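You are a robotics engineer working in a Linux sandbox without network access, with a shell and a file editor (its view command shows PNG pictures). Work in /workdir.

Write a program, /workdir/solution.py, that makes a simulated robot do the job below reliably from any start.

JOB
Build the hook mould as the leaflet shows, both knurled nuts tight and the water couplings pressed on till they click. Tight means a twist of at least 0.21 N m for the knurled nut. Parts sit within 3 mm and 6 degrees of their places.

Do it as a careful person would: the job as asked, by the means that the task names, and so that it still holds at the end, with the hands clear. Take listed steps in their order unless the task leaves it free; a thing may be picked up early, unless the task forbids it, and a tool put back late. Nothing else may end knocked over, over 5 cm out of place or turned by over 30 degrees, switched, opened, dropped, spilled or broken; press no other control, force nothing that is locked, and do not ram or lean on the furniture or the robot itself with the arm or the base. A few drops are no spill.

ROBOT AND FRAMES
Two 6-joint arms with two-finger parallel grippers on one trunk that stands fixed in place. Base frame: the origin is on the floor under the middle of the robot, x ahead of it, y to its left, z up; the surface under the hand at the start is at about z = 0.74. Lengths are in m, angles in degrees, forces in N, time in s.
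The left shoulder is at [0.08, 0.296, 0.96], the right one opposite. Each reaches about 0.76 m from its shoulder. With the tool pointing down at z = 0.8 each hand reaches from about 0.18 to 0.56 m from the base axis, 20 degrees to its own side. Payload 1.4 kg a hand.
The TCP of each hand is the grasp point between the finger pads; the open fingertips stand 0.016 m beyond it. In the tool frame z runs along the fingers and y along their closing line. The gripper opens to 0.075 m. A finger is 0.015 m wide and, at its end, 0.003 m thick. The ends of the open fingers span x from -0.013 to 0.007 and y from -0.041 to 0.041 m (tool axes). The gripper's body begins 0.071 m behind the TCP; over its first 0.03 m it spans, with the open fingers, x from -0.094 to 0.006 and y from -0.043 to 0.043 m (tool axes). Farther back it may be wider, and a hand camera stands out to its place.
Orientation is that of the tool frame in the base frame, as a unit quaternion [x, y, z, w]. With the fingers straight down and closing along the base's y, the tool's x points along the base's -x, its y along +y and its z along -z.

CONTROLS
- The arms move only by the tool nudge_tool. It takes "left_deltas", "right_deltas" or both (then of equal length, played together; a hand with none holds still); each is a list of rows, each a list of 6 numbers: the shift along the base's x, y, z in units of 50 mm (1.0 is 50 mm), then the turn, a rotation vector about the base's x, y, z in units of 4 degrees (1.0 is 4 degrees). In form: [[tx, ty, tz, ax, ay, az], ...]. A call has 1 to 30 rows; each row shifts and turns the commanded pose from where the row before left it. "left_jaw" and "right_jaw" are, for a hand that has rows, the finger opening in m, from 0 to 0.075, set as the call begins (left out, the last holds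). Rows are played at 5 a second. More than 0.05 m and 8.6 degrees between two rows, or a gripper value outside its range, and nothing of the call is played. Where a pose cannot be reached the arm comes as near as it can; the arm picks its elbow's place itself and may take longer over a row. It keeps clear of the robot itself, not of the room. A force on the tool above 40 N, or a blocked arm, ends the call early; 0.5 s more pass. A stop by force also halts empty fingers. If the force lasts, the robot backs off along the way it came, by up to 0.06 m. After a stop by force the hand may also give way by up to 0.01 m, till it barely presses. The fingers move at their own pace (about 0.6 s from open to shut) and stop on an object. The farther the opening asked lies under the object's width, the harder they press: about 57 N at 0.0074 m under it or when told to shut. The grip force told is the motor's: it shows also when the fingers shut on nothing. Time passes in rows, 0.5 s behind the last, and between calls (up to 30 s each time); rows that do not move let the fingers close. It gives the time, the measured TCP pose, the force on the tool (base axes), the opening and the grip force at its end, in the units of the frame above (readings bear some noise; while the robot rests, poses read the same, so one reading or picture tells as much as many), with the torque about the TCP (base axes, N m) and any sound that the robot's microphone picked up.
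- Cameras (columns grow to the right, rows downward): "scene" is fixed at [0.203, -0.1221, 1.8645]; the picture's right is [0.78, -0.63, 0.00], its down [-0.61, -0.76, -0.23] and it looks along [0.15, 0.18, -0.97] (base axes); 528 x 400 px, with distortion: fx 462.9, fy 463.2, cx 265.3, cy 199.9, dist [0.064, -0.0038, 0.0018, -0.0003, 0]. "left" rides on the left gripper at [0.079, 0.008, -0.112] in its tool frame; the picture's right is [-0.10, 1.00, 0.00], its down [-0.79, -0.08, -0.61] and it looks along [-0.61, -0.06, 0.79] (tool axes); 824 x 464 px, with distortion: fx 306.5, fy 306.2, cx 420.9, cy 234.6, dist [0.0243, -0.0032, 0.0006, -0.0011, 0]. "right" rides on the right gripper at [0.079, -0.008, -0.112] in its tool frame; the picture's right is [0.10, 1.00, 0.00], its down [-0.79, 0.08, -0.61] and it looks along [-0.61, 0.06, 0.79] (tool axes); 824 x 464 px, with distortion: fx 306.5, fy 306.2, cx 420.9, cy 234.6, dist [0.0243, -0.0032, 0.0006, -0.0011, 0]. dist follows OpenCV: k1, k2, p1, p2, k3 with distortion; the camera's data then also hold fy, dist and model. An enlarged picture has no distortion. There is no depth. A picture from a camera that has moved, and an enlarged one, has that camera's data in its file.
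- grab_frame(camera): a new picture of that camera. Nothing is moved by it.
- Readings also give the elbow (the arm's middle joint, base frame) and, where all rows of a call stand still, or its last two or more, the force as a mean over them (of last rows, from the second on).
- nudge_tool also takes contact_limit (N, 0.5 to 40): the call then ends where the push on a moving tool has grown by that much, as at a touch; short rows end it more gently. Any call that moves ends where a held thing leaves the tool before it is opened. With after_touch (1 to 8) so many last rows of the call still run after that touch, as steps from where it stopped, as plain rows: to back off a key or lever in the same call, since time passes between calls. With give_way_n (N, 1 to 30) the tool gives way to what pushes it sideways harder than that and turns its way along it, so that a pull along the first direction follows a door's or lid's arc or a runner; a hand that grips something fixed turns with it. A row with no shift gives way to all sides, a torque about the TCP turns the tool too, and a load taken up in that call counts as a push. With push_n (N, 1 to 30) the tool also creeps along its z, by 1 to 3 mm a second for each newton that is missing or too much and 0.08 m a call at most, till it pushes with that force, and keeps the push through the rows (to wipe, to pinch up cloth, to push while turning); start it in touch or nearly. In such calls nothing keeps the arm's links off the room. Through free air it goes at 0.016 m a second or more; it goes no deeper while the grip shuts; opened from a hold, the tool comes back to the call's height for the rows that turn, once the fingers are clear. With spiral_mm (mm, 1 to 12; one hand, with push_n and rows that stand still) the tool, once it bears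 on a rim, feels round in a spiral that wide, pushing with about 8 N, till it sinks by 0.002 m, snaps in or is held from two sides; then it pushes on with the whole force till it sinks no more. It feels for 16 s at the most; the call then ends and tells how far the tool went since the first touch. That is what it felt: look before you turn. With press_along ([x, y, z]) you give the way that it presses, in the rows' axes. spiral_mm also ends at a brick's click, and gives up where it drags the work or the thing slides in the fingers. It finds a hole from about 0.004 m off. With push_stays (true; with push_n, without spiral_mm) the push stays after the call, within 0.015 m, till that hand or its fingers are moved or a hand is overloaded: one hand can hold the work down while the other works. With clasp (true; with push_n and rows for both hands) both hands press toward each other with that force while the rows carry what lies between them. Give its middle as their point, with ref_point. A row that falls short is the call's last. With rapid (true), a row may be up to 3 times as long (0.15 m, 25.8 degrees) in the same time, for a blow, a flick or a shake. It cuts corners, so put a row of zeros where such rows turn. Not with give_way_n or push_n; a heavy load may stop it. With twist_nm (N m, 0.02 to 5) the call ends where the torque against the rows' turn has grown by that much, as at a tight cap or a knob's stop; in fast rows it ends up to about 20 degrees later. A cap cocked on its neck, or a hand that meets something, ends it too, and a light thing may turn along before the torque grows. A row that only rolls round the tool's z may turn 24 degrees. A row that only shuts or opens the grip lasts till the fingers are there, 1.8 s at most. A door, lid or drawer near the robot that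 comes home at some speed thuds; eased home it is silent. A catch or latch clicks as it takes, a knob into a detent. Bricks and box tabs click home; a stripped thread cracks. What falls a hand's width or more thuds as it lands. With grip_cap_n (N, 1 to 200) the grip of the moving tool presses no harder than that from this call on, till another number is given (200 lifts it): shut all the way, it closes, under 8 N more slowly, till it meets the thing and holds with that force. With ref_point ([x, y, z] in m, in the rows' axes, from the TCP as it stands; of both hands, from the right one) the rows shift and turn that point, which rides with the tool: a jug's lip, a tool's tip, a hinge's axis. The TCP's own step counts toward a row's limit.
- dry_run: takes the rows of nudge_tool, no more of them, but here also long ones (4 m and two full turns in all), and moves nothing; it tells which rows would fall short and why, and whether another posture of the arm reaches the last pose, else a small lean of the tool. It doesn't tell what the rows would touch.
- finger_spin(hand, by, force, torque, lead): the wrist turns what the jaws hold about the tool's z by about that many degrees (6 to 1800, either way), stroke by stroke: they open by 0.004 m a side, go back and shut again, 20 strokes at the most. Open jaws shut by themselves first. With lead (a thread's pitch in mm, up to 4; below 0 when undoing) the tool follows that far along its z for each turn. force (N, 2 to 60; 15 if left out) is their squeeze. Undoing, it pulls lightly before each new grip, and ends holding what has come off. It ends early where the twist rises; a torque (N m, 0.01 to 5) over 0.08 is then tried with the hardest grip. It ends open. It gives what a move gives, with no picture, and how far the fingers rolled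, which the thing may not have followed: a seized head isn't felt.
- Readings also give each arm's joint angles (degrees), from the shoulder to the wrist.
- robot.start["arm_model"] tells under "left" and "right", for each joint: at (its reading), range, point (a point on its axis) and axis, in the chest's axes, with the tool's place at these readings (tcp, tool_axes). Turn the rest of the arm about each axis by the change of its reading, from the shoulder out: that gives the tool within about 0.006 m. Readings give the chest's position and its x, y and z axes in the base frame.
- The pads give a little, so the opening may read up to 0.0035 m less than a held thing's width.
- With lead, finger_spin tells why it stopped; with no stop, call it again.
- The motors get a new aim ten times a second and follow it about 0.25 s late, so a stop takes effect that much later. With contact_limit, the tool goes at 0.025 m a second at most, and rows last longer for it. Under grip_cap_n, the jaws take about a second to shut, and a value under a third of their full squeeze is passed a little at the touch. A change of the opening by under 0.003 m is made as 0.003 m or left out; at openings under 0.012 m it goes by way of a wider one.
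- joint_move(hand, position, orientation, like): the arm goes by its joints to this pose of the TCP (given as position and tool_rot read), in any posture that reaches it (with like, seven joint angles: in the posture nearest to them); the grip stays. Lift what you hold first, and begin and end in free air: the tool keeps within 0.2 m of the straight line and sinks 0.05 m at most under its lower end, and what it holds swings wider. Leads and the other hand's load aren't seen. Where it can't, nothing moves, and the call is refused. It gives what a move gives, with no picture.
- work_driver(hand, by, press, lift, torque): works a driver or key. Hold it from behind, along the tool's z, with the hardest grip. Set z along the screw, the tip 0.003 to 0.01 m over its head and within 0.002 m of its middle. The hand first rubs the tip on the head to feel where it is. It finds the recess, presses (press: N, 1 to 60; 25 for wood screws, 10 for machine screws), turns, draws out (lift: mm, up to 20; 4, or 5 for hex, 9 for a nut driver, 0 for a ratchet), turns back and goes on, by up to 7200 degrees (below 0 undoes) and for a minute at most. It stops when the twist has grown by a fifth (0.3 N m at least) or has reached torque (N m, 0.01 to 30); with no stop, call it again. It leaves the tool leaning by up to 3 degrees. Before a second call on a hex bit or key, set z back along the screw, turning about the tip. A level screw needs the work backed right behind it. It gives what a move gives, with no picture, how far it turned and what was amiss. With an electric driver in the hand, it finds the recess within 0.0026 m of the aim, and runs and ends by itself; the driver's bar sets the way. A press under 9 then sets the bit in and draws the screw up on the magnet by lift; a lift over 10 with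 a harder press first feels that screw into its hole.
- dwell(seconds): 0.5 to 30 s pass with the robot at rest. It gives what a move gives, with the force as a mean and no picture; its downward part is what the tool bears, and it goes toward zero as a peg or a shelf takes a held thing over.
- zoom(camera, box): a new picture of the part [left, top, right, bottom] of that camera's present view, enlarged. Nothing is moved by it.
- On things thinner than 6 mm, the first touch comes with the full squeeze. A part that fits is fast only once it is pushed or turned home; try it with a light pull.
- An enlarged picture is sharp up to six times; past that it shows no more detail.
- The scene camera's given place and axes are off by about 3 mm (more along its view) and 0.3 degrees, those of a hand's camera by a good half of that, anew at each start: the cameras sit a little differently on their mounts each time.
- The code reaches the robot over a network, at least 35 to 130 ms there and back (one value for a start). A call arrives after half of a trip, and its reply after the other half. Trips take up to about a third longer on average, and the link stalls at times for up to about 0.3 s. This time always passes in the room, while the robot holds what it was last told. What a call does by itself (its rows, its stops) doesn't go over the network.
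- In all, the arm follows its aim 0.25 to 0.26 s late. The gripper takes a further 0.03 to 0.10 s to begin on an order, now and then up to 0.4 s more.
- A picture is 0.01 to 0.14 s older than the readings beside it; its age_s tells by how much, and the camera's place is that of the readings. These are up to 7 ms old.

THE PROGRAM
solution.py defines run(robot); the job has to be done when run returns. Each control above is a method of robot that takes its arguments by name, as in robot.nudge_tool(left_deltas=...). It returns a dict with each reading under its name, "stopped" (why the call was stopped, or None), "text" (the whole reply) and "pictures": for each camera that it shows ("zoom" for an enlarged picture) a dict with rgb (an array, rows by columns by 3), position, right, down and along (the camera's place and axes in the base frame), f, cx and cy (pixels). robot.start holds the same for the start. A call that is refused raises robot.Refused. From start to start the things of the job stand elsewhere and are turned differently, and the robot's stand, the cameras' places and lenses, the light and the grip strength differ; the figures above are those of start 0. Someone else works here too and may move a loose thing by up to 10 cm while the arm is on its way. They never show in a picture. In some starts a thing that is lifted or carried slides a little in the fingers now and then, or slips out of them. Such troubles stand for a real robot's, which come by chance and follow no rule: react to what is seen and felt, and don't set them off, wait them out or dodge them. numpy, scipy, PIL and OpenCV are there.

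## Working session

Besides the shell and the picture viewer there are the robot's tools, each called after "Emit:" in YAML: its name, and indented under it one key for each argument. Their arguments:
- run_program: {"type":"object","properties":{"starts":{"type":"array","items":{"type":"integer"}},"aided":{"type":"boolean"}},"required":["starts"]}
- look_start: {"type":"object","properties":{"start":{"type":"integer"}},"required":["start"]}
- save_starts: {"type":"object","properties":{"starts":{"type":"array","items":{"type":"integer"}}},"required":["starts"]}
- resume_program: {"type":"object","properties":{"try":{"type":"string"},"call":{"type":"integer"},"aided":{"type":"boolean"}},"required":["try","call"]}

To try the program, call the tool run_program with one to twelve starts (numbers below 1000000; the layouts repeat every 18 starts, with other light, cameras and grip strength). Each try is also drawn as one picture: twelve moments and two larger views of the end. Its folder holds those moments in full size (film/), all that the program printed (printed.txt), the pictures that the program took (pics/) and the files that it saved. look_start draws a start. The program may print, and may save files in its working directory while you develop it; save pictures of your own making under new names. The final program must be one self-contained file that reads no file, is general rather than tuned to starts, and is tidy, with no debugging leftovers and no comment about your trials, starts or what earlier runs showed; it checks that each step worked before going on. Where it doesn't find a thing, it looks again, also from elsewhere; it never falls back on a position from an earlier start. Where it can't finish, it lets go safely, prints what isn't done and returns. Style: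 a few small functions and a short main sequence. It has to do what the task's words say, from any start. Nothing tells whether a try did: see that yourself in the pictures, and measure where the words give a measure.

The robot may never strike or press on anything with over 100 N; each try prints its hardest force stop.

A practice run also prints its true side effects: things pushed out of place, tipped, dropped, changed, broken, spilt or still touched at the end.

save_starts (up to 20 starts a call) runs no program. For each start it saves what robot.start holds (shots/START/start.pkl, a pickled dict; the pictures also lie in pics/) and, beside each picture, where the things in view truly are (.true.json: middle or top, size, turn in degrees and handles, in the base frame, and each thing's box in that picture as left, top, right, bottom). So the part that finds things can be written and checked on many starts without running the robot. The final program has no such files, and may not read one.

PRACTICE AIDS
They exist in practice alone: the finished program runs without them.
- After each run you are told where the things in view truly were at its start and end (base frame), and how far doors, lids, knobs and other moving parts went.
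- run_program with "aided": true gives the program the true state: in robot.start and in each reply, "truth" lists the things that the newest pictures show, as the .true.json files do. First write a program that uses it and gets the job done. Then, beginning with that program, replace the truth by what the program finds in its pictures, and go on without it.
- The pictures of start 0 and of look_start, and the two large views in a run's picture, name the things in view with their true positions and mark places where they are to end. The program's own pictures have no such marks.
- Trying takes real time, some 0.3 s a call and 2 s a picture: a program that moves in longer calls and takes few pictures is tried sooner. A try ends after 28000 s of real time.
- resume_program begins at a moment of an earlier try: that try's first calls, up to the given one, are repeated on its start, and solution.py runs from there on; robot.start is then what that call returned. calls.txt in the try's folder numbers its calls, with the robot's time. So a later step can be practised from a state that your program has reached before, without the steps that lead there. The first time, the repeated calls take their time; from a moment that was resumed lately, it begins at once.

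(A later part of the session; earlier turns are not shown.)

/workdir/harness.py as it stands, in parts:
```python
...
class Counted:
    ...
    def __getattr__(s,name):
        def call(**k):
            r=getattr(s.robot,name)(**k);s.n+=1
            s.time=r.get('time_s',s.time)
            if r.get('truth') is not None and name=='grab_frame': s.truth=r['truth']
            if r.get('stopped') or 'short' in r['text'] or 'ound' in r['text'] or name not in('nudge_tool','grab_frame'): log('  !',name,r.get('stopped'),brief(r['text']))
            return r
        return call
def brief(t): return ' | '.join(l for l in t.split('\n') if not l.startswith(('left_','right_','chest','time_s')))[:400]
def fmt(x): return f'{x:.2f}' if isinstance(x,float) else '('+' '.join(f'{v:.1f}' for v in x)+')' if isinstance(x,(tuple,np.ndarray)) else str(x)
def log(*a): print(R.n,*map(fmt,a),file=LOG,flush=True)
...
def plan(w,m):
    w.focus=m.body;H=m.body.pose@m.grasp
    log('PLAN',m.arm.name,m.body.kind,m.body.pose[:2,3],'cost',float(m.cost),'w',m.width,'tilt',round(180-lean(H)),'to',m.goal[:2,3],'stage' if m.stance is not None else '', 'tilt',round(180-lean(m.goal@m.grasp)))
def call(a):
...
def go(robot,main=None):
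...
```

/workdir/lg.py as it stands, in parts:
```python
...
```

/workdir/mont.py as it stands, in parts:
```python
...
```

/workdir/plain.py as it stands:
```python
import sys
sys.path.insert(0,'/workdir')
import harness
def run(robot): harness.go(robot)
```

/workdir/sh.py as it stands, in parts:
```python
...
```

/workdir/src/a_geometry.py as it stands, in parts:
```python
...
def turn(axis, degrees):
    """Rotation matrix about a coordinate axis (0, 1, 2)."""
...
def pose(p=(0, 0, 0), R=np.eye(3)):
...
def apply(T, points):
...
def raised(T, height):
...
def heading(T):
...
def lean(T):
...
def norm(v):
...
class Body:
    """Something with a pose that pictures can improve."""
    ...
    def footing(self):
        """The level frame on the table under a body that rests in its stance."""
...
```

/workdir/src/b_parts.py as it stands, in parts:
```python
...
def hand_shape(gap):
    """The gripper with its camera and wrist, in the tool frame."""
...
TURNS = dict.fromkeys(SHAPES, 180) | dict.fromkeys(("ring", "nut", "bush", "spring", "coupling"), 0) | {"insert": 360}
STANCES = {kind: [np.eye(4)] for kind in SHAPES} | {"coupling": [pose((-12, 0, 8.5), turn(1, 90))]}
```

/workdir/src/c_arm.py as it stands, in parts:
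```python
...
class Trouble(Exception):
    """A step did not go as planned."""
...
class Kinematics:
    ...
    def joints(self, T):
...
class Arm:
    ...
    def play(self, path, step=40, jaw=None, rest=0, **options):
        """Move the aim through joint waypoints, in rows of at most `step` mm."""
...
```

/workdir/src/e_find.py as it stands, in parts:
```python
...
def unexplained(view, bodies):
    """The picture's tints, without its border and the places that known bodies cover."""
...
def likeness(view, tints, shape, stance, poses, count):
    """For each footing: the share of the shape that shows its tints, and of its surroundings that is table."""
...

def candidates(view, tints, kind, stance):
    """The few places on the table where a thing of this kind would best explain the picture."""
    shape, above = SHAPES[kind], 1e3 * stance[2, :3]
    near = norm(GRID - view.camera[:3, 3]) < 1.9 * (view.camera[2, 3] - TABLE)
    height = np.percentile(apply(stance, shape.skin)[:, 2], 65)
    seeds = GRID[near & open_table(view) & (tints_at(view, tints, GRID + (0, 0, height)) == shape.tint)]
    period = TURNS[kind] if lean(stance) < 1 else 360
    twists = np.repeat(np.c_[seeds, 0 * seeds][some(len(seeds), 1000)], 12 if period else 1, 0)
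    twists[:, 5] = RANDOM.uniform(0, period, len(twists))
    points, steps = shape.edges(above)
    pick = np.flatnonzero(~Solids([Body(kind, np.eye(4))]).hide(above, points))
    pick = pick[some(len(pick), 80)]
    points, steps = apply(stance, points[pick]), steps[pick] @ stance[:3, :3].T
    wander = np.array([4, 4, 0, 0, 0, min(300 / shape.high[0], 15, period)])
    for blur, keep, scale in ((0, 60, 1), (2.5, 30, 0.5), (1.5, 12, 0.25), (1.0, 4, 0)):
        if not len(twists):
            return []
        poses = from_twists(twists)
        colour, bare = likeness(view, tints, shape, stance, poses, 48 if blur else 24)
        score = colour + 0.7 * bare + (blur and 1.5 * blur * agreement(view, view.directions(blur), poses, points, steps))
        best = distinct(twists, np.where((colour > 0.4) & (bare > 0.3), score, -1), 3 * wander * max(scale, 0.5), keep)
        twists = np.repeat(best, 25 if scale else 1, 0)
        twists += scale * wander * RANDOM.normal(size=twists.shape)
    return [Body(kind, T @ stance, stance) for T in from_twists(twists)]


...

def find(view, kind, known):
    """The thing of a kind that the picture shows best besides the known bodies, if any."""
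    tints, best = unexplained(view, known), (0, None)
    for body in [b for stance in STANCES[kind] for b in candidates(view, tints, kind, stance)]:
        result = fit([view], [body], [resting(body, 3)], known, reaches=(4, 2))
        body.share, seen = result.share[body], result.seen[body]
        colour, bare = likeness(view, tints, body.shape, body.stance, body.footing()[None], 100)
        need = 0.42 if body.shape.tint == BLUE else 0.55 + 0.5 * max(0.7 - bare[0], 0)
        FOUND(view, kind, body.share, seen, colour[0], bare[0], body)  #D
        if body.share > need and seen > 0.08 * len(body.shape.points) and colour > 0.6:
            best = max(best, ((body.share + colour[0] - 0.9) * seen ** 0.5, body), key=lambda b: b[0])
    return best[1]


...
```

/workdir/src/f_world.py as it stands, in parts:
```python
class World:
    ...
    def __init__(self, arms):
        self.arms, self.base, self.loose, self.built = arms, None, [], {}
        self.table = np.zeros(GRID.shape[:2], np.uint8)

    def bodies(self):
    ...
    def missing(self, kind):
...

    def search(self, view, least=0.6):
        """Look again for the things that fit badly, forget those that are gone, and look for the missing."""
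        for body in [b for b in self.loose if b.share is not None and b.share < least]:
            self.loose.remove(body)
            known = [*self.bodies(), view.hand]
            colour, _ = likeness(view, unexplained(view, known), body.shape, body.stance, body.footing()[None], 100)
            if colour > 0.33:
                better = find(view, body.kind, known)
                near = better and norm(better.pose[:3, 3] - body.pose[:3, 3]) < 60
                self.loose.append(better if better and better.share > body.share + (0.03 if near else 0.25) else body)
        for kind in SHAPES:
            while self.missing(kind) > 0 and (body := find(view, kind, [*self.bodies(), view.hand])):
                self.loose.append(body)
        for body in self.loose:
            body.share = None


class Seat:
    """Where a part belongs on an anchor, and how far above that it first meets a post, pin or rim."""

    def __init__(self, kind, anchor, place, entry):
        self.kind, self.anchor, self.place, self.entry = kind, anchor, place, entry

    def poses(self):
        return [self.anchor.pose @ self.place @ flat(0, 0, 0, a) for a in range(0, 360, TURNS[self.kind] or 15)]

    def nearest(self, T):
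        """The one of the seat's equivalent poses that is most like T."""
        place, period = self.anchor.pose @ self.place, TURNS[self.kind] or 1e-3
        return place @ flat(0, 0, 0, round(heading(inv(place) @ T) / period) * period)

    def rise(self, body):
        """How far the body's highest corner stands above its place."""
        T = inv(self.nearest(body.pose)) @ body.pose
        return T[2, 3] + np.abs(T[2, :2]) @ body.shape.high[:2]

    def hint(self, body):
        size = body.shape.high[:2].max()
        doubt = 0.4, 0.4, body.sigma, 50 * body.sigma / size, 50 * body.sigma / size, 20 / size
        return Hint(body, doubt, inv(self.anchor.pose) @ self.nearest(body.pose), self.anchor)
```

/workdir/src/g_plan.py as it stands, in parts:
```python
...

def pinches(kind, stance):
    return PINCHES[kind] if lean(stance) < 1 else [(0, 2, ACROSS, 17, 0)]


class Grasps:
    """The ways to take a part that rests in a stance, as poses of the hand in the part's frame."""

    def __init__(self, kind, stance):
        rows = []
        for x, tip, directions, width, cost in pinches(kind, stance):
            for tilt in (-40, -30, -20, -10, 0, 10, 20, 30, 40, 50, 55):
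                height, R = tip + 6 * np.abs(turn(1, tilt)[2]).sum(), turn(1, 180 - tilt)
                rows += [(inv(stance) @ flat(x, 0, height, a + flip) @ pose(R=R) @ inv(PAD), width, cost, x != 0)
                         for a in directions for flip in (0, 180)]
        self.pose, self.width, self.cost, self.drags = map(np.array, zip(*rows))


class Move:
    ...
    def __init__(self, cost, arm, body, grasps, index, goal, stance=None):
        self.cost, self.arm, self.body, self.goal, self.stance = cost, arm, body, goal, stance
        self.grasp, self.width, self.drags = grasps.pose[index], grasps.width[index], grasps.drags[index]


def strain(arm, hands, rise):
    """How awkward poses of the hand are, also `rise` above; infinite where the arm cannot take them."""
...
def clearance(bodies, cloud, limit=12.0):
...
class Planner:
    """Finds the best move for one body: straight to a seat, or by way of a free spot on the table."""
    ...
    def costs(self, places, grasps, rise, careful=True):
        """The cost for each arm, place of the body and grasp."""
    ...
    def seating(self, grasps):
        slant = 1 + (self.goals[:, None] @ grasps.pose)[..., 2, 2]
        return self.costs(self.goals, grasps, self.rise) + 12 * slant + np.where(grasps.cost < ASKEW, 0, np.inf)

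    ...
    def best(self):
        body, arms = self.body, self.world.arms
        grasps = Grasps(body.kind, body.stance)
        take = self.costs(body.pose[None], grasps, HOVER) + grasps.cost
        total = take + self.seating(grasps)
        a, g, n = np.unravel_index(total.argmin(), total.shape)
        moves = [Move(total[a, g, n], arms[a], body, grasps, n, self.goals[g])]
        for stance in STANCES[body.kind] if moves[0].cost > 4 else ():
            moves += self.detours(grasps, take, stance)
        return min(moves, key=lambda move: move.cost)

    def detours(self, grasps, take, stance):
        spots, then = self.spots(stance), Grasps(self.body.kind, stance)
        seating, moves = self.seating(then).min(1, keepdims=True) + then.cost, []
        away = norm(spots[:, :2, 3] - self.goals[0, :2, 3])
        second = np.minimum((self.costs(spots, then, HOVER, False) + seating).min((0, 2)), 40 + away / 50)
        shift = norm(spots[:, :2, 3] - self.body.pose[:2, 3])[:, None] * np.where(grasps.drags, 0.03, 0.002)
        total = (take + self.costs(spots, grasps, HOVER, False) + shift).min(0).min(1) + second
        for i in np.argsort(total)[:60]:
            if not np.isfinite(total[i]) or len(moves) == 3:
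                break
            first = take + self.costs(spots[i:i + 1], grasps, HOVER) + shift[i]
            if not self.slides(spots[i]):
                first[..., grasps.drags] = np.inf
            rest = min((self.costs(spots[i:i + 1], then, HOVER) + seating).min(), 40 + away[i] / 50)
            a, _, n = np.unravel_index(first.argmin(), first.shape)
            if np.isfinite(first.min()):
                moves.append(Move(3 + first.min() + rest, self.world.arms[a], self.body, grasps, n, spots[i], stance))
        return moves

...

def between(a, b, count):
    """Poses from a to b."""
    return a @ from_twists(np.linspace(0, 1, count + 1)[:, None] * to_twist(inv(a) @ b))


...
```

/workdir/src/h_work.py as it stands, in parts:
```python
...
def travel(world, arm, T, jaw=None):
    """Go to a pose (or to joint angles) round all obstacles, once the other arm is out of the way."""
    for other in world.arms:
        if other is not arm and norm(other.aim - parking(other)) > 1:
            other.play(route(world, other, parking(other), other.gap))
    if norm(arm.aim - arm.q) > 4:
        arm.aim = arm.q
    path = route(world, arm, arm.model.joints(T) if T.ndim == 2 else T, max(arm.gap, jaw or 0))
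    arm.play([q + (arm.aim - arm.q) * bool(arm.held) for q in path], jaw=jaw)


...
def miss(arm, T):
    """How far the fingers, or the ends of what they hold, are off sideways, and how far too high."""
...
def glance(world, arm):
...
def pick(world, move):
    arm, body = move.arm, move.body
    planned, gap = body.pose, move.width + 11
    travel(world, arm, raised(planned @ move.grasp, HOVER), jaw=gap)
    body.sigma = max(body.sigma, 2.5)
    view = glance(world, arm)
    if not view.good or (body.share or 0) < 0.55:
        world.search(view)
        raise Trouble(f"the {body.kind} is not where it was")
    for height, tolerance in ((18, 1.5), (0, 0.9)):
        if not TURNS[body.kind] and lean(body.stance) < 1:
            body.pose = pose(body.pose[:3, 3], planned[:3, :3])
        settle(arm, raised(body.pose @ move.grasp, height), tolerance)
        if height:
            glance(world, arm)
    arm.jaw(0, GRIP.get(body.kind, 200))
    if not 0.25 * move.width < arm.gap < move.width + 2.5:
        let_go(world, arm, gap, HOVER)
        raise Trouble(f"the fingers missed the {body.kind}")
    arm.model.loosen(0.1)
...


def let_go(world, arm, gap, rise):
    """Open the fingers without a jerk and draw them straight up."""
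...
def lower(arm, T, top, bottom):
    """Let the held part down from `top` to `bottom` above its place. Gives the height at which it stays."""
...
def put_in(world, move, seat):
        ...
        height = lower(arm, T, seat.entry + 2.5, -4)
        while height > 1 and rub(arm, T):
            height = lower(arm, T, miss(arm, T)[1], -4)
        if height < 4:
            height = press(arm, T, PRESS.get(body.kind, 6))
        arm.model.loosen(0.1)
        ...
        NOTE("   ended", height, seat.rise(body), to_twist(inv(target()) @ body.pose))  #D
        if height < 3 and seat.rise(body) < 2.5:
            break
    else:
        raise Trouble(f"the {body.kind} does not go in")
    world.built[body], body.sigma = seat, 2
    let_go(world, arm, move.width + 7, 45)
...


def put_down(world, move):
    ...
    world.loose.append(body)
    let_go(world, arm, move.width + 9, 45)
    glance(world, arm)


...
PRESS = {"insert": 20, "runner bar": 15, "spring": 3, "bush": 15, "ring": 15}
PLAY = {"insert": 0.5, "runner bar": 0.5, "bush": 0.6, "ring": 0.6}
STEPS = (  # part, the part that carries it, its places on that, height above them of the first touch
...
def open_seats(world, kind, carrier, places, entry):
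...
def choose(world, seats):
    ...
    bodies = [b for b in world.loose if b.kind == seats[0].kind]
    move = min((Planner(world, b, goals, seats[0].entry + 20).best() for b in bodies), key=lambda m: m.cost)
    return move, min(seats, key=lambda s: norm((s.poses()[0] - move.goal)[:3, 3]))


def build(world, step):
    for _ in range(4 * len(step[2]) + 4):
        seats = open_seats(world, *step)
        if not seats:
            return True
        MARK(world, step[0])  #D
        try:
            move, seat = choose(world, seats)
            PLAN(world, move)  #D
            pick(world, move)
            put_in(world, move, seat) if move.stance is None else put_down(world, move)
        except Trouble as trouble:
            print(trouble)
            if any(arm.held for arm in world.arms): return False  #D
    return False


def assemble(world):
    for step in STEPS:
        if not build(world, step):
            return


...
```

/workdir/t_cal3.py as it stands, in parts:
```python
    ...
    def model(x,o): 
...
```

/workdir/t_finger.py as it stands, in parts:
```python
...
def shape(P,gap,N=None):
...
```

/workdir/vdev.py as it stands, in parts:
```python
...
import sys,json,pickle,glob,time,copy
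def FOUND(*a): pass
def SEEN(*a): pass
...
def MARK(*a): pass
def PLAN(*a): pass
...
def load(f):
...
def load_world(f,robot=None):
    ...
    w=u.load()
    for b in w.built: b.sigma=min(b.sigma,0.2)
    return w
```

```bash
cd /workdir
cat > ed.py <<'EOF'
def sub(f,a,b):
    f='/workdir/src/'+[x for x in __import__('os').listdir('/workdir/src') if x[0]==f][0] if len(f)==1 else f
    s=open(f).read();assert s.count(a)==1,(f,s.count(a),a);open(f,'w').write(s.replace(a,b))
def cut(f,a,b,new):
    f='/workdir/src/'+[x for x in __import__('os').listdir('/workdir/src') if x[0]==f][0] if len(f)==1 else f
    s=open(f).read();i=s.index(a);j=s.index(b,i+1) if b else len(s);open(f,'w').write(s[:i]+new+s[j:])
EOF
python3 - <<'EOF'
from ed import *
cut('b','STANCES = ',None,'''WAISTS = {"spacer": 15, "insert": 8, "runner bar": 8, "spring": 9.5, "nut": 8.7, "bush": 19.7, "ring": 5, "coupling": 11}
UPRIGHT = np.eye(4)


def stances(kind):
    """The ways in which a thing can rest on the table; the usual one comes first."""
    if kind not in WAISTS:
        return [UPRIGHT]
    rolls = {"spacer": [(0, 90), (1, 90)], "spring": [(1, 90)], "coupling": [(1, 90)], "ring": [(1, 90)],
             "runner bar": [(1, 90), (1, 180), (0, 90)], "insert": [(1, 180), (1, 90), (1, -90), (0, 90), (0, -90)]}
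    turned = [pose(R=turn(*roll)) @ pose((0, 0, -WAISTS[kind])) for roll in rolls.get(kind, [(1, 90), (1, 180)])]
    turned = [raised(T, -apply(T, np.vstack(SHAPES[kind].corners))[:, 2].min()) for T in turned]
    return turned + [UPRIGHT] if kind == "coupling" else [UPRIGHT] + turned


STANCES = {kind: stances(kind) for kind in SHAPES}
''')
cut('g','def pinches','class Grasps','''def pinches(kind, stance):
    if lean(stance) < 1:
        return PINCHES[kind]
    length, width, height = np.ptp(apply(stance, np.vstack(SHAPES[kind].corners)), axis=0)
    tip = max(apply(stance, (0, 0, WAISTS[kind]))[2] - 6, 2)
    if TURNS[kind]:
        return [(0, tip, ACROSS, width, 0), (0, tip, ALONG, length, 0)]
    return [(0, tip, ACROSS if lean(stance) < 100 else ANY, width, 0)]


''')
sub('g','''        self.pose, self.width, self.cost, self.drags = map(np.array, zip(*rows))
''','''        self.pose, self.width, self.cost, self.drags = map(np.array, zip(*rows))
        self.seats = (self.cost < ASKEW) & (lean(stance) < 1)
''')
sub('g','12 * slant + np.where(grasps.cost < ASKEW, 0, np.inf)','12 * slant + np.where(grasps.seats, 0, np.inf)')
sub('g','''        for stance in STANCES[body.kind] if moves[0].cost > 4 else ():
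            moves += self.detours(grasps, take, stance)
''','''        for stance in STANCES[body.kind] if moves[0].cost > 4 else ():
            if lean(stance) < 1 or lean(stance) <= lean(body.stance) + 1:
                moves += self.detours(grasps, take, stance)
''')
sub('g','''        second = np.minimum((self.costs(spots, then, HOVER, False) + seating).min((0, 2)), 40 + away / 50)''','''        later = 30 + away / 50 + lean(stance) / 6
        second = np.minimum((self.costs(spots, then, HOVER, False) + seating).min((0, 2)), later)''')
sub('g','40 + away[i] / 50)','later[i])')
sub('g','''        self.grasp, self.width, self.drags =''','''        self.origin = body.pose, body.stance
        self.grasp, self.width, self.drags =''')
sub('g','def between(','''def lookout(world, point, distance):
    """An arm and a pose for it, chosen with some chance, from which its camera sees a point."""
    stands = [turn(2, yaw) @ turn(1, 180 - tilt) for yaw in range(0, 360, 20) for tilt in (-20, -10, 0, 10, 20)]
    hands = np.array([pose(point, R) @ pose((0.45 * distance - 60, 0, 112 - distance)) for R in stands])
    cost = np.array([strain(arm, hands, 20) for arm in world.arms]) + RANDOM.uniform(0, 1.5, (2, len(hands)))
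    cloud = world.cloud()
    for a, i in zip(*np.unravel_index(np.argsort(cost, axis=None)[:40], cost.shape)):
        if np.isfinite(cost[a, i]) and clearance([Body("hand", hands[i], shape=hand_shape(70))], cloud) > 11:
            return world.arms[a], hands[i]
    return None, None


def between(''')
sub('e','''def find(view, kind, known):
    """The thing of a kind that the picture shows best besides the known bodies, if any."""
    tints, best = unexplained(view, known), (0, None)
    for body in [b for stance in STANCES[kind] for b in candidates(view, tints, kind, stance)]:''','''def find(view, kind, known, stances, near=None):
    """The thing of a kind that the picture shows best besides the known bodies, if any."""
    tints, best = unexplained(view, known), (0, None)
    for body in [b for stance in stances for b in candidates(view, tints, kind, stance, near)]:''')
sub('e','''def candidates(view, tints, kind, stance):''','''def candidates(view, tints, kind, stance, around=None):''')
sub('e','''    height = np.percentile(apply(stance''','''    if around is not None:
        near = norm(GRID[..., :2] - around[:2]) < 25
    height = np.percentile(apply(stance''')
sub('f','''        self.table = np.zeros(GRID.shape[:2], np.uint8)
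''','''        self.table, self.fallen, self.lost_at = np.zeros(GRID.shape[:2], np.uint8), set(), {}
''')
cut('f','    def search(','class Seat','''    def find(self, view, kind, near=None):
        stances = STANCES[kind] if kind in self.fallen else STANCES[kind][:1]
        return find(view, kind, [*self.bodies(), view.hand], stances, near)

    def search(self, view, least=0.6):
        """Look again for the things that fit badly, forget those that are gone, and look for the missing."""
        for body in [b for b in self.loose if b.share is not None and b.share < least]:
            self.loose.remove(body)
            tints = unexplained(view, [*self.bodies(), view.hand])
            if likeness(view, tints, body.shape, body.stance, body.footing()[None], 100)[0] > 0.33:
                better = self.find(view, body.kind)
                near = better and norm(better.pose[:3, 3] - body.pose[:3, 3]) < 60
                self.loose.append(better if better and better.share > body.share + (0.03 if near else 0.25) else body)
            else:
                self.lost_at[body.kind] = body.pose[:3, 3]
        for kind in SHAPES:
            while self.missing(kind) > 0 and (body := self.find(view, kind)):
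                self.loose.append(body)
        for body in self.loose:
            body.share = None

    def confirm(self, view, body):
        """Does a close view show the body as it is believed to lie? If not, the belief is replaced."""
        self.loose.remove(body)
        rival = self.find(view, body.kind, body.footing()[:3, 3])
        alike = rival and rival.stance is body.stance and abs(yaw_between(rival, body)) < 20
        sure = (body.share or 0) > 0.5 and (not rival or alike or rival.share < body.share + 0.02)
        if sure or rival:
            self.loose.append(body if sure else rival)
        self.lost_at[body.kind] = body.pose[:3, 3]
        return sure


def yaw_between(a, b):
    period = (TURNS[a.kind] or 1e-3) if lean(a.stance) < 1 else 360
    return (heading(a.footing()) - heading(b.footing()) + period / 2) % period - period / 2


''')
sub('h','''    if norm(arm.aim - arm.q) > 4:''','''    if np.abs(arm.aim - arm.q).max() > (6 if arm.held else 2):''')
sub('h','''    if not view.good or (body.share or 0) < 0.55:
        world.search(view)''','''    if not world.confirm(view, body):
        world.search(view)''')
sub('h','''        while height > 1 and rub(arm, T):
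            height = lower(arm, T, miss(arm, T)[1], -4)
        if height < 4:
''','''        snug = 4.7 if body.kind in PRESS else 1
        while height > snug and rub(arm, T):
            height = lower(arm, T, miss(arm, T)[1], -4)
        if height < snug + 2.5:
''')
sub('h','''        if height < 3 and seat.rise(body) < 2.5:
            break
    else:
''','''        if height < 3 and seat.rise(body) < 2.5:
            break
        arm.play([arm.model.joints(raised(T, seat.entry + 8)) + arm.sag], step=10)
    else:
''')
sub('h','''    let_go(world, arm, move.width + 9, 45)
    glance(world, arm)
''','''    world.fallen.add(body.kind)
    let_go(world, arm, move.width + 9, 45)
    glance(world, arm)


def recover(world, move, slipped):
    """Leave the hand empty and clear of everything after a step has failed."""
    arm, body = move.arm, move.body
    if arm.held and not slipped and arm.gap > 0.25 * move.width:
        (move.goal, move.stance), move.drags = move.origin, False
        try:
            return put_down(world, move)
        except Trouble as trouble:
            print(trouble)
    if arm.held:
        world.fallen.add(body.kind)
        world.lost_at[body.kind] = (arm.pose @ arm.grip)[:3, 3]
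    let_go(world, arm, move.width + 9, 30)


def hunt(world, kind):
    """Look for a missing part: round the place where it was last, then all over the table."""
    grid = np.array([(x, y, TABLE) for x in (270, 430, 590) for y in range(-525, 526, 150)])
    last = np.r_[world.lost_at.get(kind, world.base.pose[:3, 3])[:2], TABLE]
    around = [last + (70 * k * np.cos(a), 70 * k * np.sin(a), 0) for k, a in zip((0, 0, 1, 1, 1, 1), np.arange(6) * np.pi / 2)]
    for point in [*around, *grid[np.argsort(norm(grid - last))]]:
        arm, T = lookout(world, point, RANDOM.uniform(220, 280))
        if arm:
            travel(world, arm, T, jaw=70)
            view = glance(world, arm)
            if view.good:
                world.search(view)
        if any(b.kind == kind for b in world.loose):
            return
    world.fallen.add(kind)
    raise Trouble(f"no {kind} was found")
''')
sub('h','''    move = min((Planner(world, b, goals, seats[0].entry + 20).best() for b in bodies), key=lambda m: m.cost)
''','''    move = min((Planner(world, b, goals, seats[0].entry + 20).best() for b in bodies), key=lambda m: m.cost)
    if not np.isfinite(move.cost):
        raise Trouble(f"there is no way to take the {move.body.kind}")
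''')
cut('h','def build(','def assemble','''def build(world, step):
    kind = step[0]
    for _ in range(4 * len(step[2]) + 6):
        seats, move = open_seats(world, *step), None
        if not seats:
            return True
        MARK(world, kind)  #D
        try:
            if not any(b.kind == kind for b in world.loose):
                hunt(world, kind)
            move, seat = choose(world, seats)
            PLAN(world, move)  #D
            pick(world, move)
            put_in(world, move, seat) if move.stance is None else put_down(world, move)
        except Trouble as trouble:
            print(trouble)
            if move:
                recover(world, move, "left the tool" in str(trouble))
    return False


''')
sub('h','PLAY = {"insert": 0.5, "runner bar": 0.5, "bush": 0.6, "ring": 0.6}','PLAY = {"insert": 0.8, "runner bar": 0.6, "bush": 0.6, "ring": 0.8}')
sub('h','''def assemble(world):
    for step in STEPS:
''','''def assemble(world):
    for step in STEPS:
        if step[0] == STOP: return MARK(world, STOP)  #D
''')
sub('/workdir/vdev.py','def FOUND(*a): pass','STOP=None\ndef FOUND(*a): pass')
sub('/workdir/vdev.py','''    for b in w.built: b.sigma''','''    w.__dict__.setdefault('fallen',set());w.__dict__.setdefault('lost_at',{})
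    for b in w.loose:
        s=min(STANCES[b.kind],key=lambda s:np.abs(s-b.stance)[:3,:3].max());b.stance=s
    for b in w.built: b.sigma''')
sub('/workdir/harness.py',"""'stage' if m.stance is not None else ''""","""f'stage {lean(m.body.stance):.0f}>{lean(m.stance):.0f}' if m.stance is not None else ''""")
sub('/workdir/harness.py',"""def brief(t): return ' | '.join(l for l in t.split('\\n') if not l.startswith(('left_','right_','chest','time_s')))[:400]""","""def brief(t): return ' | '.join(l for l in t.split('\\n') if not l.startswith(('left_','right_','chest','time_s','stop','left joints','right joints')))[:300]""")
sub('/workdir/harness.py',"or 'ound' in r['text']","or 'heard' in r['text']")
EOF
cat > solution.py <<'EOF'
import sys
sys.path.insert(0,'/workdir')
import harness,vdev
vdev.STOP='nut'
def run(robot): harness.go(robot)
EOF
echo runs/023_start0/w_536.pkl > tmp/resume.txt; python3 -c "
from vdev import *
for k in STANCES: print(k,[(round(lean(s)),s[:3,3].round(1).tolist()) for s in STANCES[k]])"
```

```text
base [(0, [0.0, 0.0, 0.0])]
pocket plate [(0, [0.0, 0.0, 0.0])]
cover plate [(0, [0.0, 0.0, 0.0])]
ejector plate [(0, [0.0, 0.0, 0.0])]
spacer [(0, [0.0, 0.0, 0.0]), (90, [0.0, 15.0, 27.6]), (90, [-15.0, 0.0, 14.6])]
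insert [(0, [0.0, 0.0, 0.0]), (180, [-0.0, 0.0, 15.7]), (90, [-8.0, 0.0, 17.6]), (90, [8.0, 0.0, 17.6]), (90, [0.0, 8.0, 23.6]), (90, [0.0, -8.0, 23.6])]
wooden block [(0, [0.0, 0.0, 0.0])]
ring [(0, [0.0, 0.0, 0.0]), (90, [-5.0, 0.0, 23.0])]
runner bar [(0, [0.0, 0.0, 0.0]), (90, [-8.0, 0.0, 6.6]), (180, [-0.0, 0.0, 15.6]), (90, [0.0, 8.0, 23.6])]
coupling [(90, [-11.0, 0.0, 8.5]), (0, [0.0, 0.0, 0.0])]
nut [(0, [0.0, 0.0, 0.0]), (90, [-8.7, 0.0, 14.7]), (180, [-0.0, 0.0, 14.0])]
bush [(0, [0.0, 0.0, 0.0]), (90, [-19.7, 0.0, 11.0]), (180, [-0.0, 0.0, 28.0])]
spring [(0, [0.0, 0.0, 0.0]), (90, [-9.5, 0.0, 7.8])]
```

Emit:
resume_program:
  try: "023_start0"
  call: 536
  aided: true

```text
start 0: the program ran to its end; ended at 1228 s after 308 calls; force stops 1, the hardest at 40 N; side effects: bush holder was pushed out of place; picture: runs/024_start0/film.png
truly, at the start (base frame, m): mould base middle [0.41, 0.09, 0.789], turned -90.0 degrees; spacer block middle [0.553, 0.272, 0.755], turned -82.0 degrees; return spring middle [0.323, 0.286, 0.75], turned 169.0 degrees; spacer block middle [0.257, -0.043, 0.755], turned -83.0 degrees; return spring middle [0.36, -0.1, 0.75], turned 154.0 degrees; ejector plate middle [0.536, 0.145, 0.767], turned 124.0 degrees; pocket plate middle [0.561, 0.487, 0.748], turned 45.0 degrees; cavity insert middle [0.254, 0.304, 0.748], turned 38.0 degrees; cavity insert middle [0.38, 0.305, 0.748], turned 118.0 degrees; cavity insert middle [0.423, -0.173, 0.748], turned -179.0 degrees; cavity insert middle [0.296, -0.221, 0.748], turned -155.0 degrees; runner bar middle [0.299, 0.178, 0.748], turned 143.0 degrees; cover plate middle [0.502, -0.186, 0.751], turned -91.0 degrees; sprue bush middle [0.239, 0.085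, 0.755], turned 87.0 degrees; locating ring middle [0.375, -0.343, 0.745], turned -124.0 degrees; knurled nut middle [0.347, 0.475, 0.747], turned -21.0 degrees
truly, at the end (base frame, m): mould base middle [0.41, 0.09, 0.789], turned -90.0 degrees; spacer block middle [0.41, -0.016, 0.771], turned -90.0 degrees; spacer block middle [0.409, 0.196, 0.771], turned -90.0 degrees; pocket plate middle [0.41, 0.09, 0.794], turned -90.0 degrees; cavity insert middle [0.423, -0.173, 0.748], turned -179.0 degrees; cavity insert middle [0.298, -0.222, 0.748], turned -135.0 degrees; runner bar middle [0.409, 0.09, 0.804], turned 89.0 degrees; cover plate middle [0.41, 0.09, 0.823], turned -90.0 degrees; sprue bush middle [0.239, 0.085, 0.755], turned 87.0 degrees; locating ring middle [0.375, -0.343, 0.745], turned -124.0 degrees; knurled nut middle [0.347, 0.475, 0.747], turned -21.0 degrees; knurled nut middle [0.58, -0.123, 0.747], turned -83.0 degrees; bush holder middle [0.196, 0.048, 0.749], turned -91.0 degrees; leaflet middle [0.747, 0.098, 0.873], turned -85.0 degrees
607 stopped in row 27 (right hand): the force on the tool passed its limit at 40 N (the readings are from after the stop); the commanded pose is now the measured one
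795 the cover plate does not go in
799 stopped in row 9 (right hand): the held thing left the tool; the commanded pose is now the measured one
```

```bash
cd /workdir; python3 lg.py 024_start0 | cut -c1-190
```

```text
536 resume runs/023_start0/w_536.pkl
536 MARK runner bar t=0 cpu=1
536 PLAN left runner bar (296.1 181.5) cost 0.62 w 48 tilt 10 to (414.1 100.5) tilt 10
570 press 5.00 (1.3 0.2)
571 press 10.00 (1.8 -0.8)
572 press 15.00 (1.3 -1.8)
574 ended 0.52 -0.10 (0.4 0.1 -0.2 -0.1 0.5 0.2)
578 seated 0.75 1.09 (0.3 0.0 1.0 -0.1 0.2 -0.1)
578 MARK cover plate t=786 cpu=5
578 PLAN right cover plate (523.7 -169.8) cost 2.05 w 56.00 tilt 20 to (413.9 99.8) tilt 20
580 ! nudge_tool None right hand out of reach, approached as far as the arm can: row 3 (row 3: joint 4 at its end (1 is at the shoulder); short by 0.009 m and 3.0 degrees)
581 look r 0.00/0 hand (0.0 0.0 0.0 0.0 0.0 0.0)
582 ! nudge_tool None right hand out of reach, approached as far as the arm can: row 24 (row 24: the arm would meet the robot's body; short by 0.011 m and 3.0 degrees)
583 ! nudge_tool None right hand out of reach, approached as far as the arm can: row 1 (row 1: the arm would meet the robot's body; short by 0.016 m and 3.0 degrees)
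584 ! nudge_tool None right hand out of reach, approached as far as the arm can: row 1 (row 1: the arm would meet the robot's body; short by 0.013 m and 2.0 degrees)
585 ! nudge_tool None right hand out of reach, approached as far as the arm can: row 1 (row 1: the arm would meet the robot's body; short by 0.011 m and 2.0 degrees)
586 ! nudge_tool None right hand out of reach, approached as far as the arm can: row 1 (row 1: the arm would meet the robot's body; short by 0.004 m and 1.0 degrees)
587 ! nudge_tool None right hand out of reach, approached as far as the arm can: row 9 (row 9: joint 4 at its end (1 is at the shoulder); short by 0.009 m and 1.0 degrees)
588 ! nudge_tool None right hand out of reach, approached as far as the arm can: row 1 (row 1: joint 4 at its end (1 is at the shoulder); short by 0.01 m and 2.0 degrees)
589 ! nudge_tool None right hand out of reach, approached as far as the arm can: row 1 (row 1: joint 4 at its end (1 is at the shoulder); short by 0.011 m and 2.0 degrees)
590 ! nudge_tool None right hand out of reach, approached as far as the arm can: row 1 (row 1: joint 4 at its end (1 is at the shoulder); short by 0.012 m and 2.0 degrees)
591 ! nudge_tool None right hand out of reach, approached as far as the arm can: row 1 (row 1: joint 4 at its end (1 is at the shoulder); short by 0.01 m and 1.0 degrees)
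592 ! nudge_tool None right hand out of reach, approached as far as the arm can: row 4 (row 4: joint 4 at its end (1 is at the shoulder); short by 0.006 m and 1.0 degrees)
594 ! nudge_tool None right hand out of reach, approached as far as the arm can: row 28 (row 28: the arm would meet the robot's body; short by 0.004 m and 1.0 degrees)
595 ! nudge_tool None right hand out of reach, approached as far as the arm can: row 1 (row 1: the arm would meet the robot's body; short by 0.01 m and 1.0 degrees)
596 ! nudge_tool None right hand out of reach, approached as far as the arm can: row 1 (row 1: the arm would meet the robot's body; short by 0.011 m and 1.0 degrees)
597 ! nudge_tool None right hand out of reach, approached as far as the arm can: row 1 (row 1: the arm would meet the robot's body; short by 0.013 m and 1.0 degrees)
599 ! nudge_tool None right hand out of reach, approached as far as the arm can: row 11 (row 11: joint 4 at its end (1 is at the shoulder); short by 0.016 m and 1.0 degrees)
601 ! nudge_tool None right hand out of reach, approached as far as the arm can: row 2 (row 2: joint 4 at its end (1 is at the shoulder); short by 0.016 m and 1.0 degrees)
605 ! nudge_tool None right hand out of reach, approached as far as the arm can: row 10 (row 10: joint 4 at its end (1 is at the shoulder); short by 0.006 m and 0.0 degrees)
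606 ! nudge_tool None right hand out of reach, approached as far as the arm can: row 3 (row 3: joint 4 at its end (1 is at the shoulder); short by 0.007 m and 0.0 degrees)
607 ! nudge_tool stopped in row 27 (right hand): the force on the tool passed its limit at 40 N (the readings are from after the stop); the commanded pose is now the measured one right hand 
607 PRINT stopped in row 27 (right hand): the force on the tool passed its limit at 40 N (the readings are from after the stop); the commanded pose is now the measured one
610 MARK cover plate t=849 cpu=6
610 PLAN right cover plate (522.9 -171.1) cost 2.06 w 56.00 tilt 20 to (413.9 99.8) tilt 20
659 rub 0.80 2.11 2.81
664 rub 0.80 2.12 2.85
665 rub 1.10 2.59 2.35
666 rub 1.40 2.90 2.76
667 rub 1.80 3.04 2.87
668 rub 2.30 3.60 2.40
669 rub 3 4.34 2.50
670 rub 4 4.59 2.33
672 press 2.00 (3.1 3.4)
673 press 4.00 (3.0 2.3)
674 press 6.00 (3.3 1.9)
676 ended 3.23 2.74 (-0.1 -0.3 2.4 0.0 -0.2 -0.0)
695 rub 0.80 2.24 3.58
696 rub 1.10 2.10 2.59
697 rub 1.40 2.58 3.52
698 rub 1.80 2.65 3.35
699 rub 2.30 3.09 2.63
700 rub 3 3.94 2.77
701 rub 4 4.45 2.50
703 press 2.00 (2.8 3.6)
704 press 4.00 (2.6 2.3)
705 press 6.00 (2.8 2.5)
707 ended 3.33 3.52 (-0.2 -0.4 3.2 -0.5 -0.0 0.0)
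731 rub 0.80 3.18 20.62
738 rub 0.80 2.08 4.80
739 rub 1.10 1.89 4.81
740 rub 1.40 2.68 4.31
741 rub 1.80 3.35 4.81
742 rub 2.30 3.33 3.92
743 rub 3 3.89 5.04
744 rub 4 4.49 3.85
746 ended 4.25 4.27 (0.1 -0.4 4.2 -0.1 -0.0 0.1)
774 rub 0.80 3.27 26.72
782 rub 0.80 1.17 4.37
783 rub 1.10 2.06 4.50
784 rub 1.40 1.69 3.01
785 rub 1.80 2.52 3.03
786 rub 2.30 2.58 3.11
787 rub 3 3.46 4.18
788 rub 4 3.89 3.45
790 press 2.00 (2.7 4.4)
791 press 4.00 (2.2 3.0)
792 press 6.00 (2.2 2.5)
794 ended 5.55 7.09 (0.9 -0.8 6.6 0.1 -0.2 0.1)
795 PRINT the cover plate does not go in
799 ! nudge_tool stopped in row 9 (right hand): the held thing left the tool; the commanded pose is now the measured one
799 PRINT stopped in row 9 (right hand): the held thing left the tool; the commanded pose is now the measured one
802 MARK cover plate t=1170 cpu=12
804 look r 0.55/878 hand (-0.0 0.2 0.1 0.0 0.0 0.1) insert:0.11 insert:0.24 wooden block:0.17
804 PLAN left cover plate (326.7 31.2) cost 0.33 w 56.00 tilt 10 to (413.9 99.8) tilt 10
836 press 2.00 (1.4 -1.0)
837 press 4.00 (1.2 -1.0)
838 press 6.00 (1.1 -1.2)
840 ended -0.35 0.36 (-0.2 -0.1 -0.8 -0.2 0.5 -0.0)
844 seated 0.82 0.95 (0.2 0.1 -0.5 0.4 0.6 -0.1)
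844 MARK nut t=1228 cpu=16
844 END cpu 16.39
```

```bash
cd /workdir; for r in 023 024; do wc -l runs/${r}_start0/calls.txt; sed -n '237,240p;399,403p;535,538p' runs/${r}_start0/calls.txt | tr '\n' ';'; echo; done; python3 - <<'EOF'
from vdev import *
for r in('023','024'):
  F=[x for x in pickle.load(open(f'runs/{r}_start0/ft.pkl','rb')) if x[1]=='right']
  for x in F[:3]+F[-2:]: print(r,x[0],'aim',x[2],'q',x[3])
EOF
```

```text
547 runs/023_start0/calls.txt
237 277.1 s nudge_tool;238 277.2 s grab_frame;239 280.9 s nudge_tool;240 281.1 s grab_frame;399 523.3 s grab_frame;400 528.4 s nudge_tool;401 532.1 s nudge_tool;402 532.2 s grab_frame;403 534.0 s nudge_tool;535 738.9 s nudge_tool;536 739.1 s grab_frame;537 742.4 s nudge_tool;538 742.5 s grab_frame;
844 runs/024_start0/calls.txt
237 277.1 s nudge_tool;238 277.2 s grab_frame;239 280.9 s nudge_tool;240 281.1 s grab_frame;399 522.7 s grab_frame;400 527.8 s nudge_tool;401 531.5 s nudge_tool;402 531.6 s grab_frame;403 533.4 s nudge_tool;535 735.5 s nudge_tool;536 735.7 s grab_frame;537 739.0 s nudge_tool;538 739.1 s grab_frame;
023 401 aim [ 18.03   8.77 134.35  28.61  -3.3   -8.83] q [ 17.51   8.35 134.51  28.49  -3.14  -8.71]
023 403 aim [ 18.43  15.57 137.12  19.12  -3.49  -8.37] q [ 18.01  15.34 137.31  18.77  -3.56  -8.65]
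023 405 aim [ 18.3   19.07 138.27  14.44  -3.4   -8.03] q [ 18.13  18.91 138.14  14.61  -3.19  -8.07]
023 478 aim [ 44.4   32.73 102.31  45.93  -2.68  21.32] q [ 44.23  32.8  102.79  45.72  -2.62  21.25]
023 480 aim [-30. -20.  75.  85.   0.   0.] q [-29.8  -19.51  75.23  84.54   0.27   0.19]
024 580 aim [ 11.67  46.36  76.71  53.18 -21.89 -78.39] q [-47.93  18.78  57.64  87.67  -8.27  13.27]
024 583 aim [  71.28   77.27   98.7    12.43  -35.52 -170.04] q [-38.37 -25.47 141.22  78.37 -30.44 -61.94]
024 585 aim [ 121.33  152.43   37.12  -19.02  -26.97 -186.47] q [-38.47 -25.36 141.23  78.41 -30.48 -62.1 ]
024 803 aim [ 45.65  26.58  98.71  45.66  -4.44 -12.16] q [ 45.36  27.1   98.53  45.76  -4.91 -12.9 ]
024 805 aim [-30. -20.  75.  85.   0.   0.] q [-30.04 -19.76  75.04  84.87   0.09   0.01]
```

View /workdir/runs/024_start0/film.png

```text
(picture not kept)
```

```bash
cd /workdir; python3 lg.py 024_start0 610 844 -l | grep -v "rub\|press" | sed 's/insert:[0-9.]*//g' | cut -c1-150; python3 - <<'EOF'
from vdev import *
F=[x for x in pickle.load(open(f'runs/024_start0/ft.pkl','rb')) if x[6]=='cover plate']
for lo,hi in((625,650),(815,830)): print(np.mean([x[4] for x in F if lo<x[0]<hi],0),np.mean([x[2]-x[3] for x in F if lo<x[0]<hi],0))
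EOF
python3 sh.py 024_start0 622 647 676 794
```

```text
610 MARK cover plate t=849 cpu=6
610 PLAN right cover plate (522.9 -171.1) cost 2.06 w 56.00 tilt 20 to (413.9 99.8) tilt 20
612 look r 0.68/446 hand (-1.2 2.4 -0.7 -0.1 0.2 -0.1) cover plate 0.83/124 true(-1.2 0.7 1.0 0.4 0.0) 
618 look r 0.67/257 hand (0.5 0.3 0.6 -0.1 0.1 0.1) cover plate 0.81/137 true(-1.2 1.3 1.0 0.3 0.0) coupling:0.18
623 look r 0.68/194 hand (-0.5 0.1 -0.2 -0.0 -0.0 -0.1) cover plate 0.79/140 true(-0.8 0.8 1.0 0.4 0.0)
627 look r 0.62/550 hand (0.4 -1.0 -0.2 0.1 -0.1 0.3) cover plate 0.72/141 true(-0.5 -0.4 -1.1 0.9 0.2) 
630 look r 0.65/300 hand (-0.0 0.1 -0.0 0.2 0.2 -0.0) cover plate 0.71/138 true(-0.0 0.1 -0.6 0.5 -0.4)
638 look r 0.68/305 hand (0.0 -0.2 -0.4 0.1 0.1 -0.0) cover plate 0.75/139 true(0.9 -0.6 -1.0 -0.3 -0.6)
646 look r 0.68/316 hand (-1.3 0.6 -1.0 0.1 -0.0 -0.1) cover plate 0.77/140 true(0.3 0.1 0.0 0.2 -0.4)
676 look r 0.69/365 hand (0.3 1.0 0.7 -0.0 0.2 -0.1) cover plate 0.77/136 true(-0.3 0.1 -1.4 0.0 0.8)
676 ended 3.23 2.74 (-0.1 -0.3 2.4 0.0 -0.2 -0.0)
679 look r 0.68/306 hand (0.1 -0.9 -0.4 0.2 0.0 -0.0) cover plate 0.76/140 true(1.2 0.1 -2.5 0.0 -0.4)
687 look r 0.69/317 hand (-0.1 0.2 -0.5 0.0 0.0 -0.0) cover plate 0.78/141 true(1.1 -0.7 -2.2 0.0 0.9)
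707 look r 0.69/368 hand (-0.0 0.5 0.1 -0.0 0.1 -0.1) cover plate 0.77/137 true(-0.3 0.1 -2.2 -0.0 -0.5)
707 ended 3.33 3.52 (-0.2 -0.4 3.2 -0.5 -0.0 0.0)
712 look r 0.69/302 hand (-0.7 0.3 -0.4 0.0 -0.1 -0.0) cover plate 0.78/142 true(0.2 -0.6 -2.3 0.0 0.3)
720 look r 0.70/318 hand (0.6 -0.7 -0.2 0.1 0.1 0.0) cover plate 0.79/142 true(0.4 -0.1 -3.0 0.2 0.9)
728 look r 0.70/320 hand (0.0 -0.1 -0.5 0.1 0.0 -0.0) cover plate 0.79/142 true(0.6 -0.7 -3.8 0.2 0.7)
746 look r 0.68/368 hand (-0.1 -0.3 -0.0 0.1 -0.0 0.0) cover plate 0.78/137 true(-0.3 -0.1 -3.2 -0.1 0.9)
746 ended 4.25 4.27 (0.1 -0.4 4.2 -0.1 -0.0 0.1)
748 look r 0.69/311 hand (0.2 0.4 0.3 -0.0 0.1 -0.0) cover plate 0.78/142 true(0.1 0.3 -4.2 -0.1 0.6)
756 look r 0.70/321 hand (-0.4 0.1 -0.5 0.1 -0.0 -0.1) cover plate 0.79/142 true(0.2 -0.1 -3.5 0.0 0.9)
764 look r 0.71/332 hand (0.5 0.4 1.1 -0.1 0.2 -0.0) cover plate 0.79/142 true(-0.7 -0.2 -3.6 -0.1 0.9)
794 look r 0.70/360 hand (-0.8 -0.1 -0.9 0.1 -0.1 -0.1) cover plate 0.79/137 true(-0.7 -0.9 -3.6 -0.1 0.8)
794 ended 5.55 7.09 (0.9 -0.8 6.6 0.1 -0.2 0.1)
795 PRINT the cover plate does not go in
799 ! nudge_tool stopped in row 9 (right hand): the held thing left the tool; the commanded pose is now the measured one
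799 PRINT stopped in row 9 (right hand): the held thing left the tool; the commanded pose is now the measured one
802 MARK cover plate t=1170 cpu=12
804 look r 0.55/878 hand (-0.0 0.2 0.1 0.0 0.0 0.1)   wooden block:0.17
804 PLAN left cover plate (326.7 31.2) cost 0.33 w 56.00 tilt 10 to (413.9 99.8) tilt 10
807 look l 0.63/1084 hand (0.7 0.9 -0.2 -0.1 -0.1 -0.3) cover plate 0.83/129 true(0.6 0.4 1.0 0.2 0.0)   ring:0.33
811 look l 0.65/880 hand (1.2 -1.0 0.7 0.1 0.2 -0.1) cover plate 0.81/141 true(0.6 0.4 1.0 0.1 0.0) 
817 look l 0.59/798 hand (-0.6 -0.5 -0.4 -0.0 -0.1 0.0) cover plate 0.79/144 true(0.6 -0.8 1.0 -0.1 0.0)  runner bar:0.40
821 look l 0.68/556 hand (-0.5 0.4 1.2 -0.0 0.0 0.2) cover plate 0.78/144 true(0.0 0.3 2.5 0.2 -1.0)  
825 look l 0.69/327 hand (0.5 0.4 -0.2 -0.0 -0.0 -0.1) cover plate 0.79/144 true(0.7 1.1 1.9 -0.1 -0.6) ring:0.36
829 look l 0.68/328 hand (-0.2 0.1 -0.4 -0.0 -0.1 0.1) cover plate 0.79/144 true(0.3 1.3 1.2 -0.1 -0.2) ring:0.26
840 look l 0.73/343 hand (0.9 0.4 0.3 0.1 -0.0 -0.2) cover plate 0.79/139 true(-0.1 0.2 1.8 0.0 -0.5)
840 ended -0.35 0.36 (-0.2 -0.1 -0.8 -0.2 0.5 -0.0)
844 look l 0.69/350 hand (-0.2 0.5 0.1 -0.1 -0.0 0.1) cover plate 0.82/129 true(0.0 -0.3 1.5 0.1 -0.7)
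844 seated 0.82 0.95 (0.2 0.1 -0.5 0.4 0.6 -0.1)
844 MARK nut t=1228 cpu=16
844 END cpu 16.39
[-1.41 -1.73 -4.44] [-0.07 -0.13 -3.42  0.9  -0.47 -0.27]
[-0.24  0.27 -4.39] [-0.42 -0.94 -0.85  0.36 -0.54 -0.66]
```

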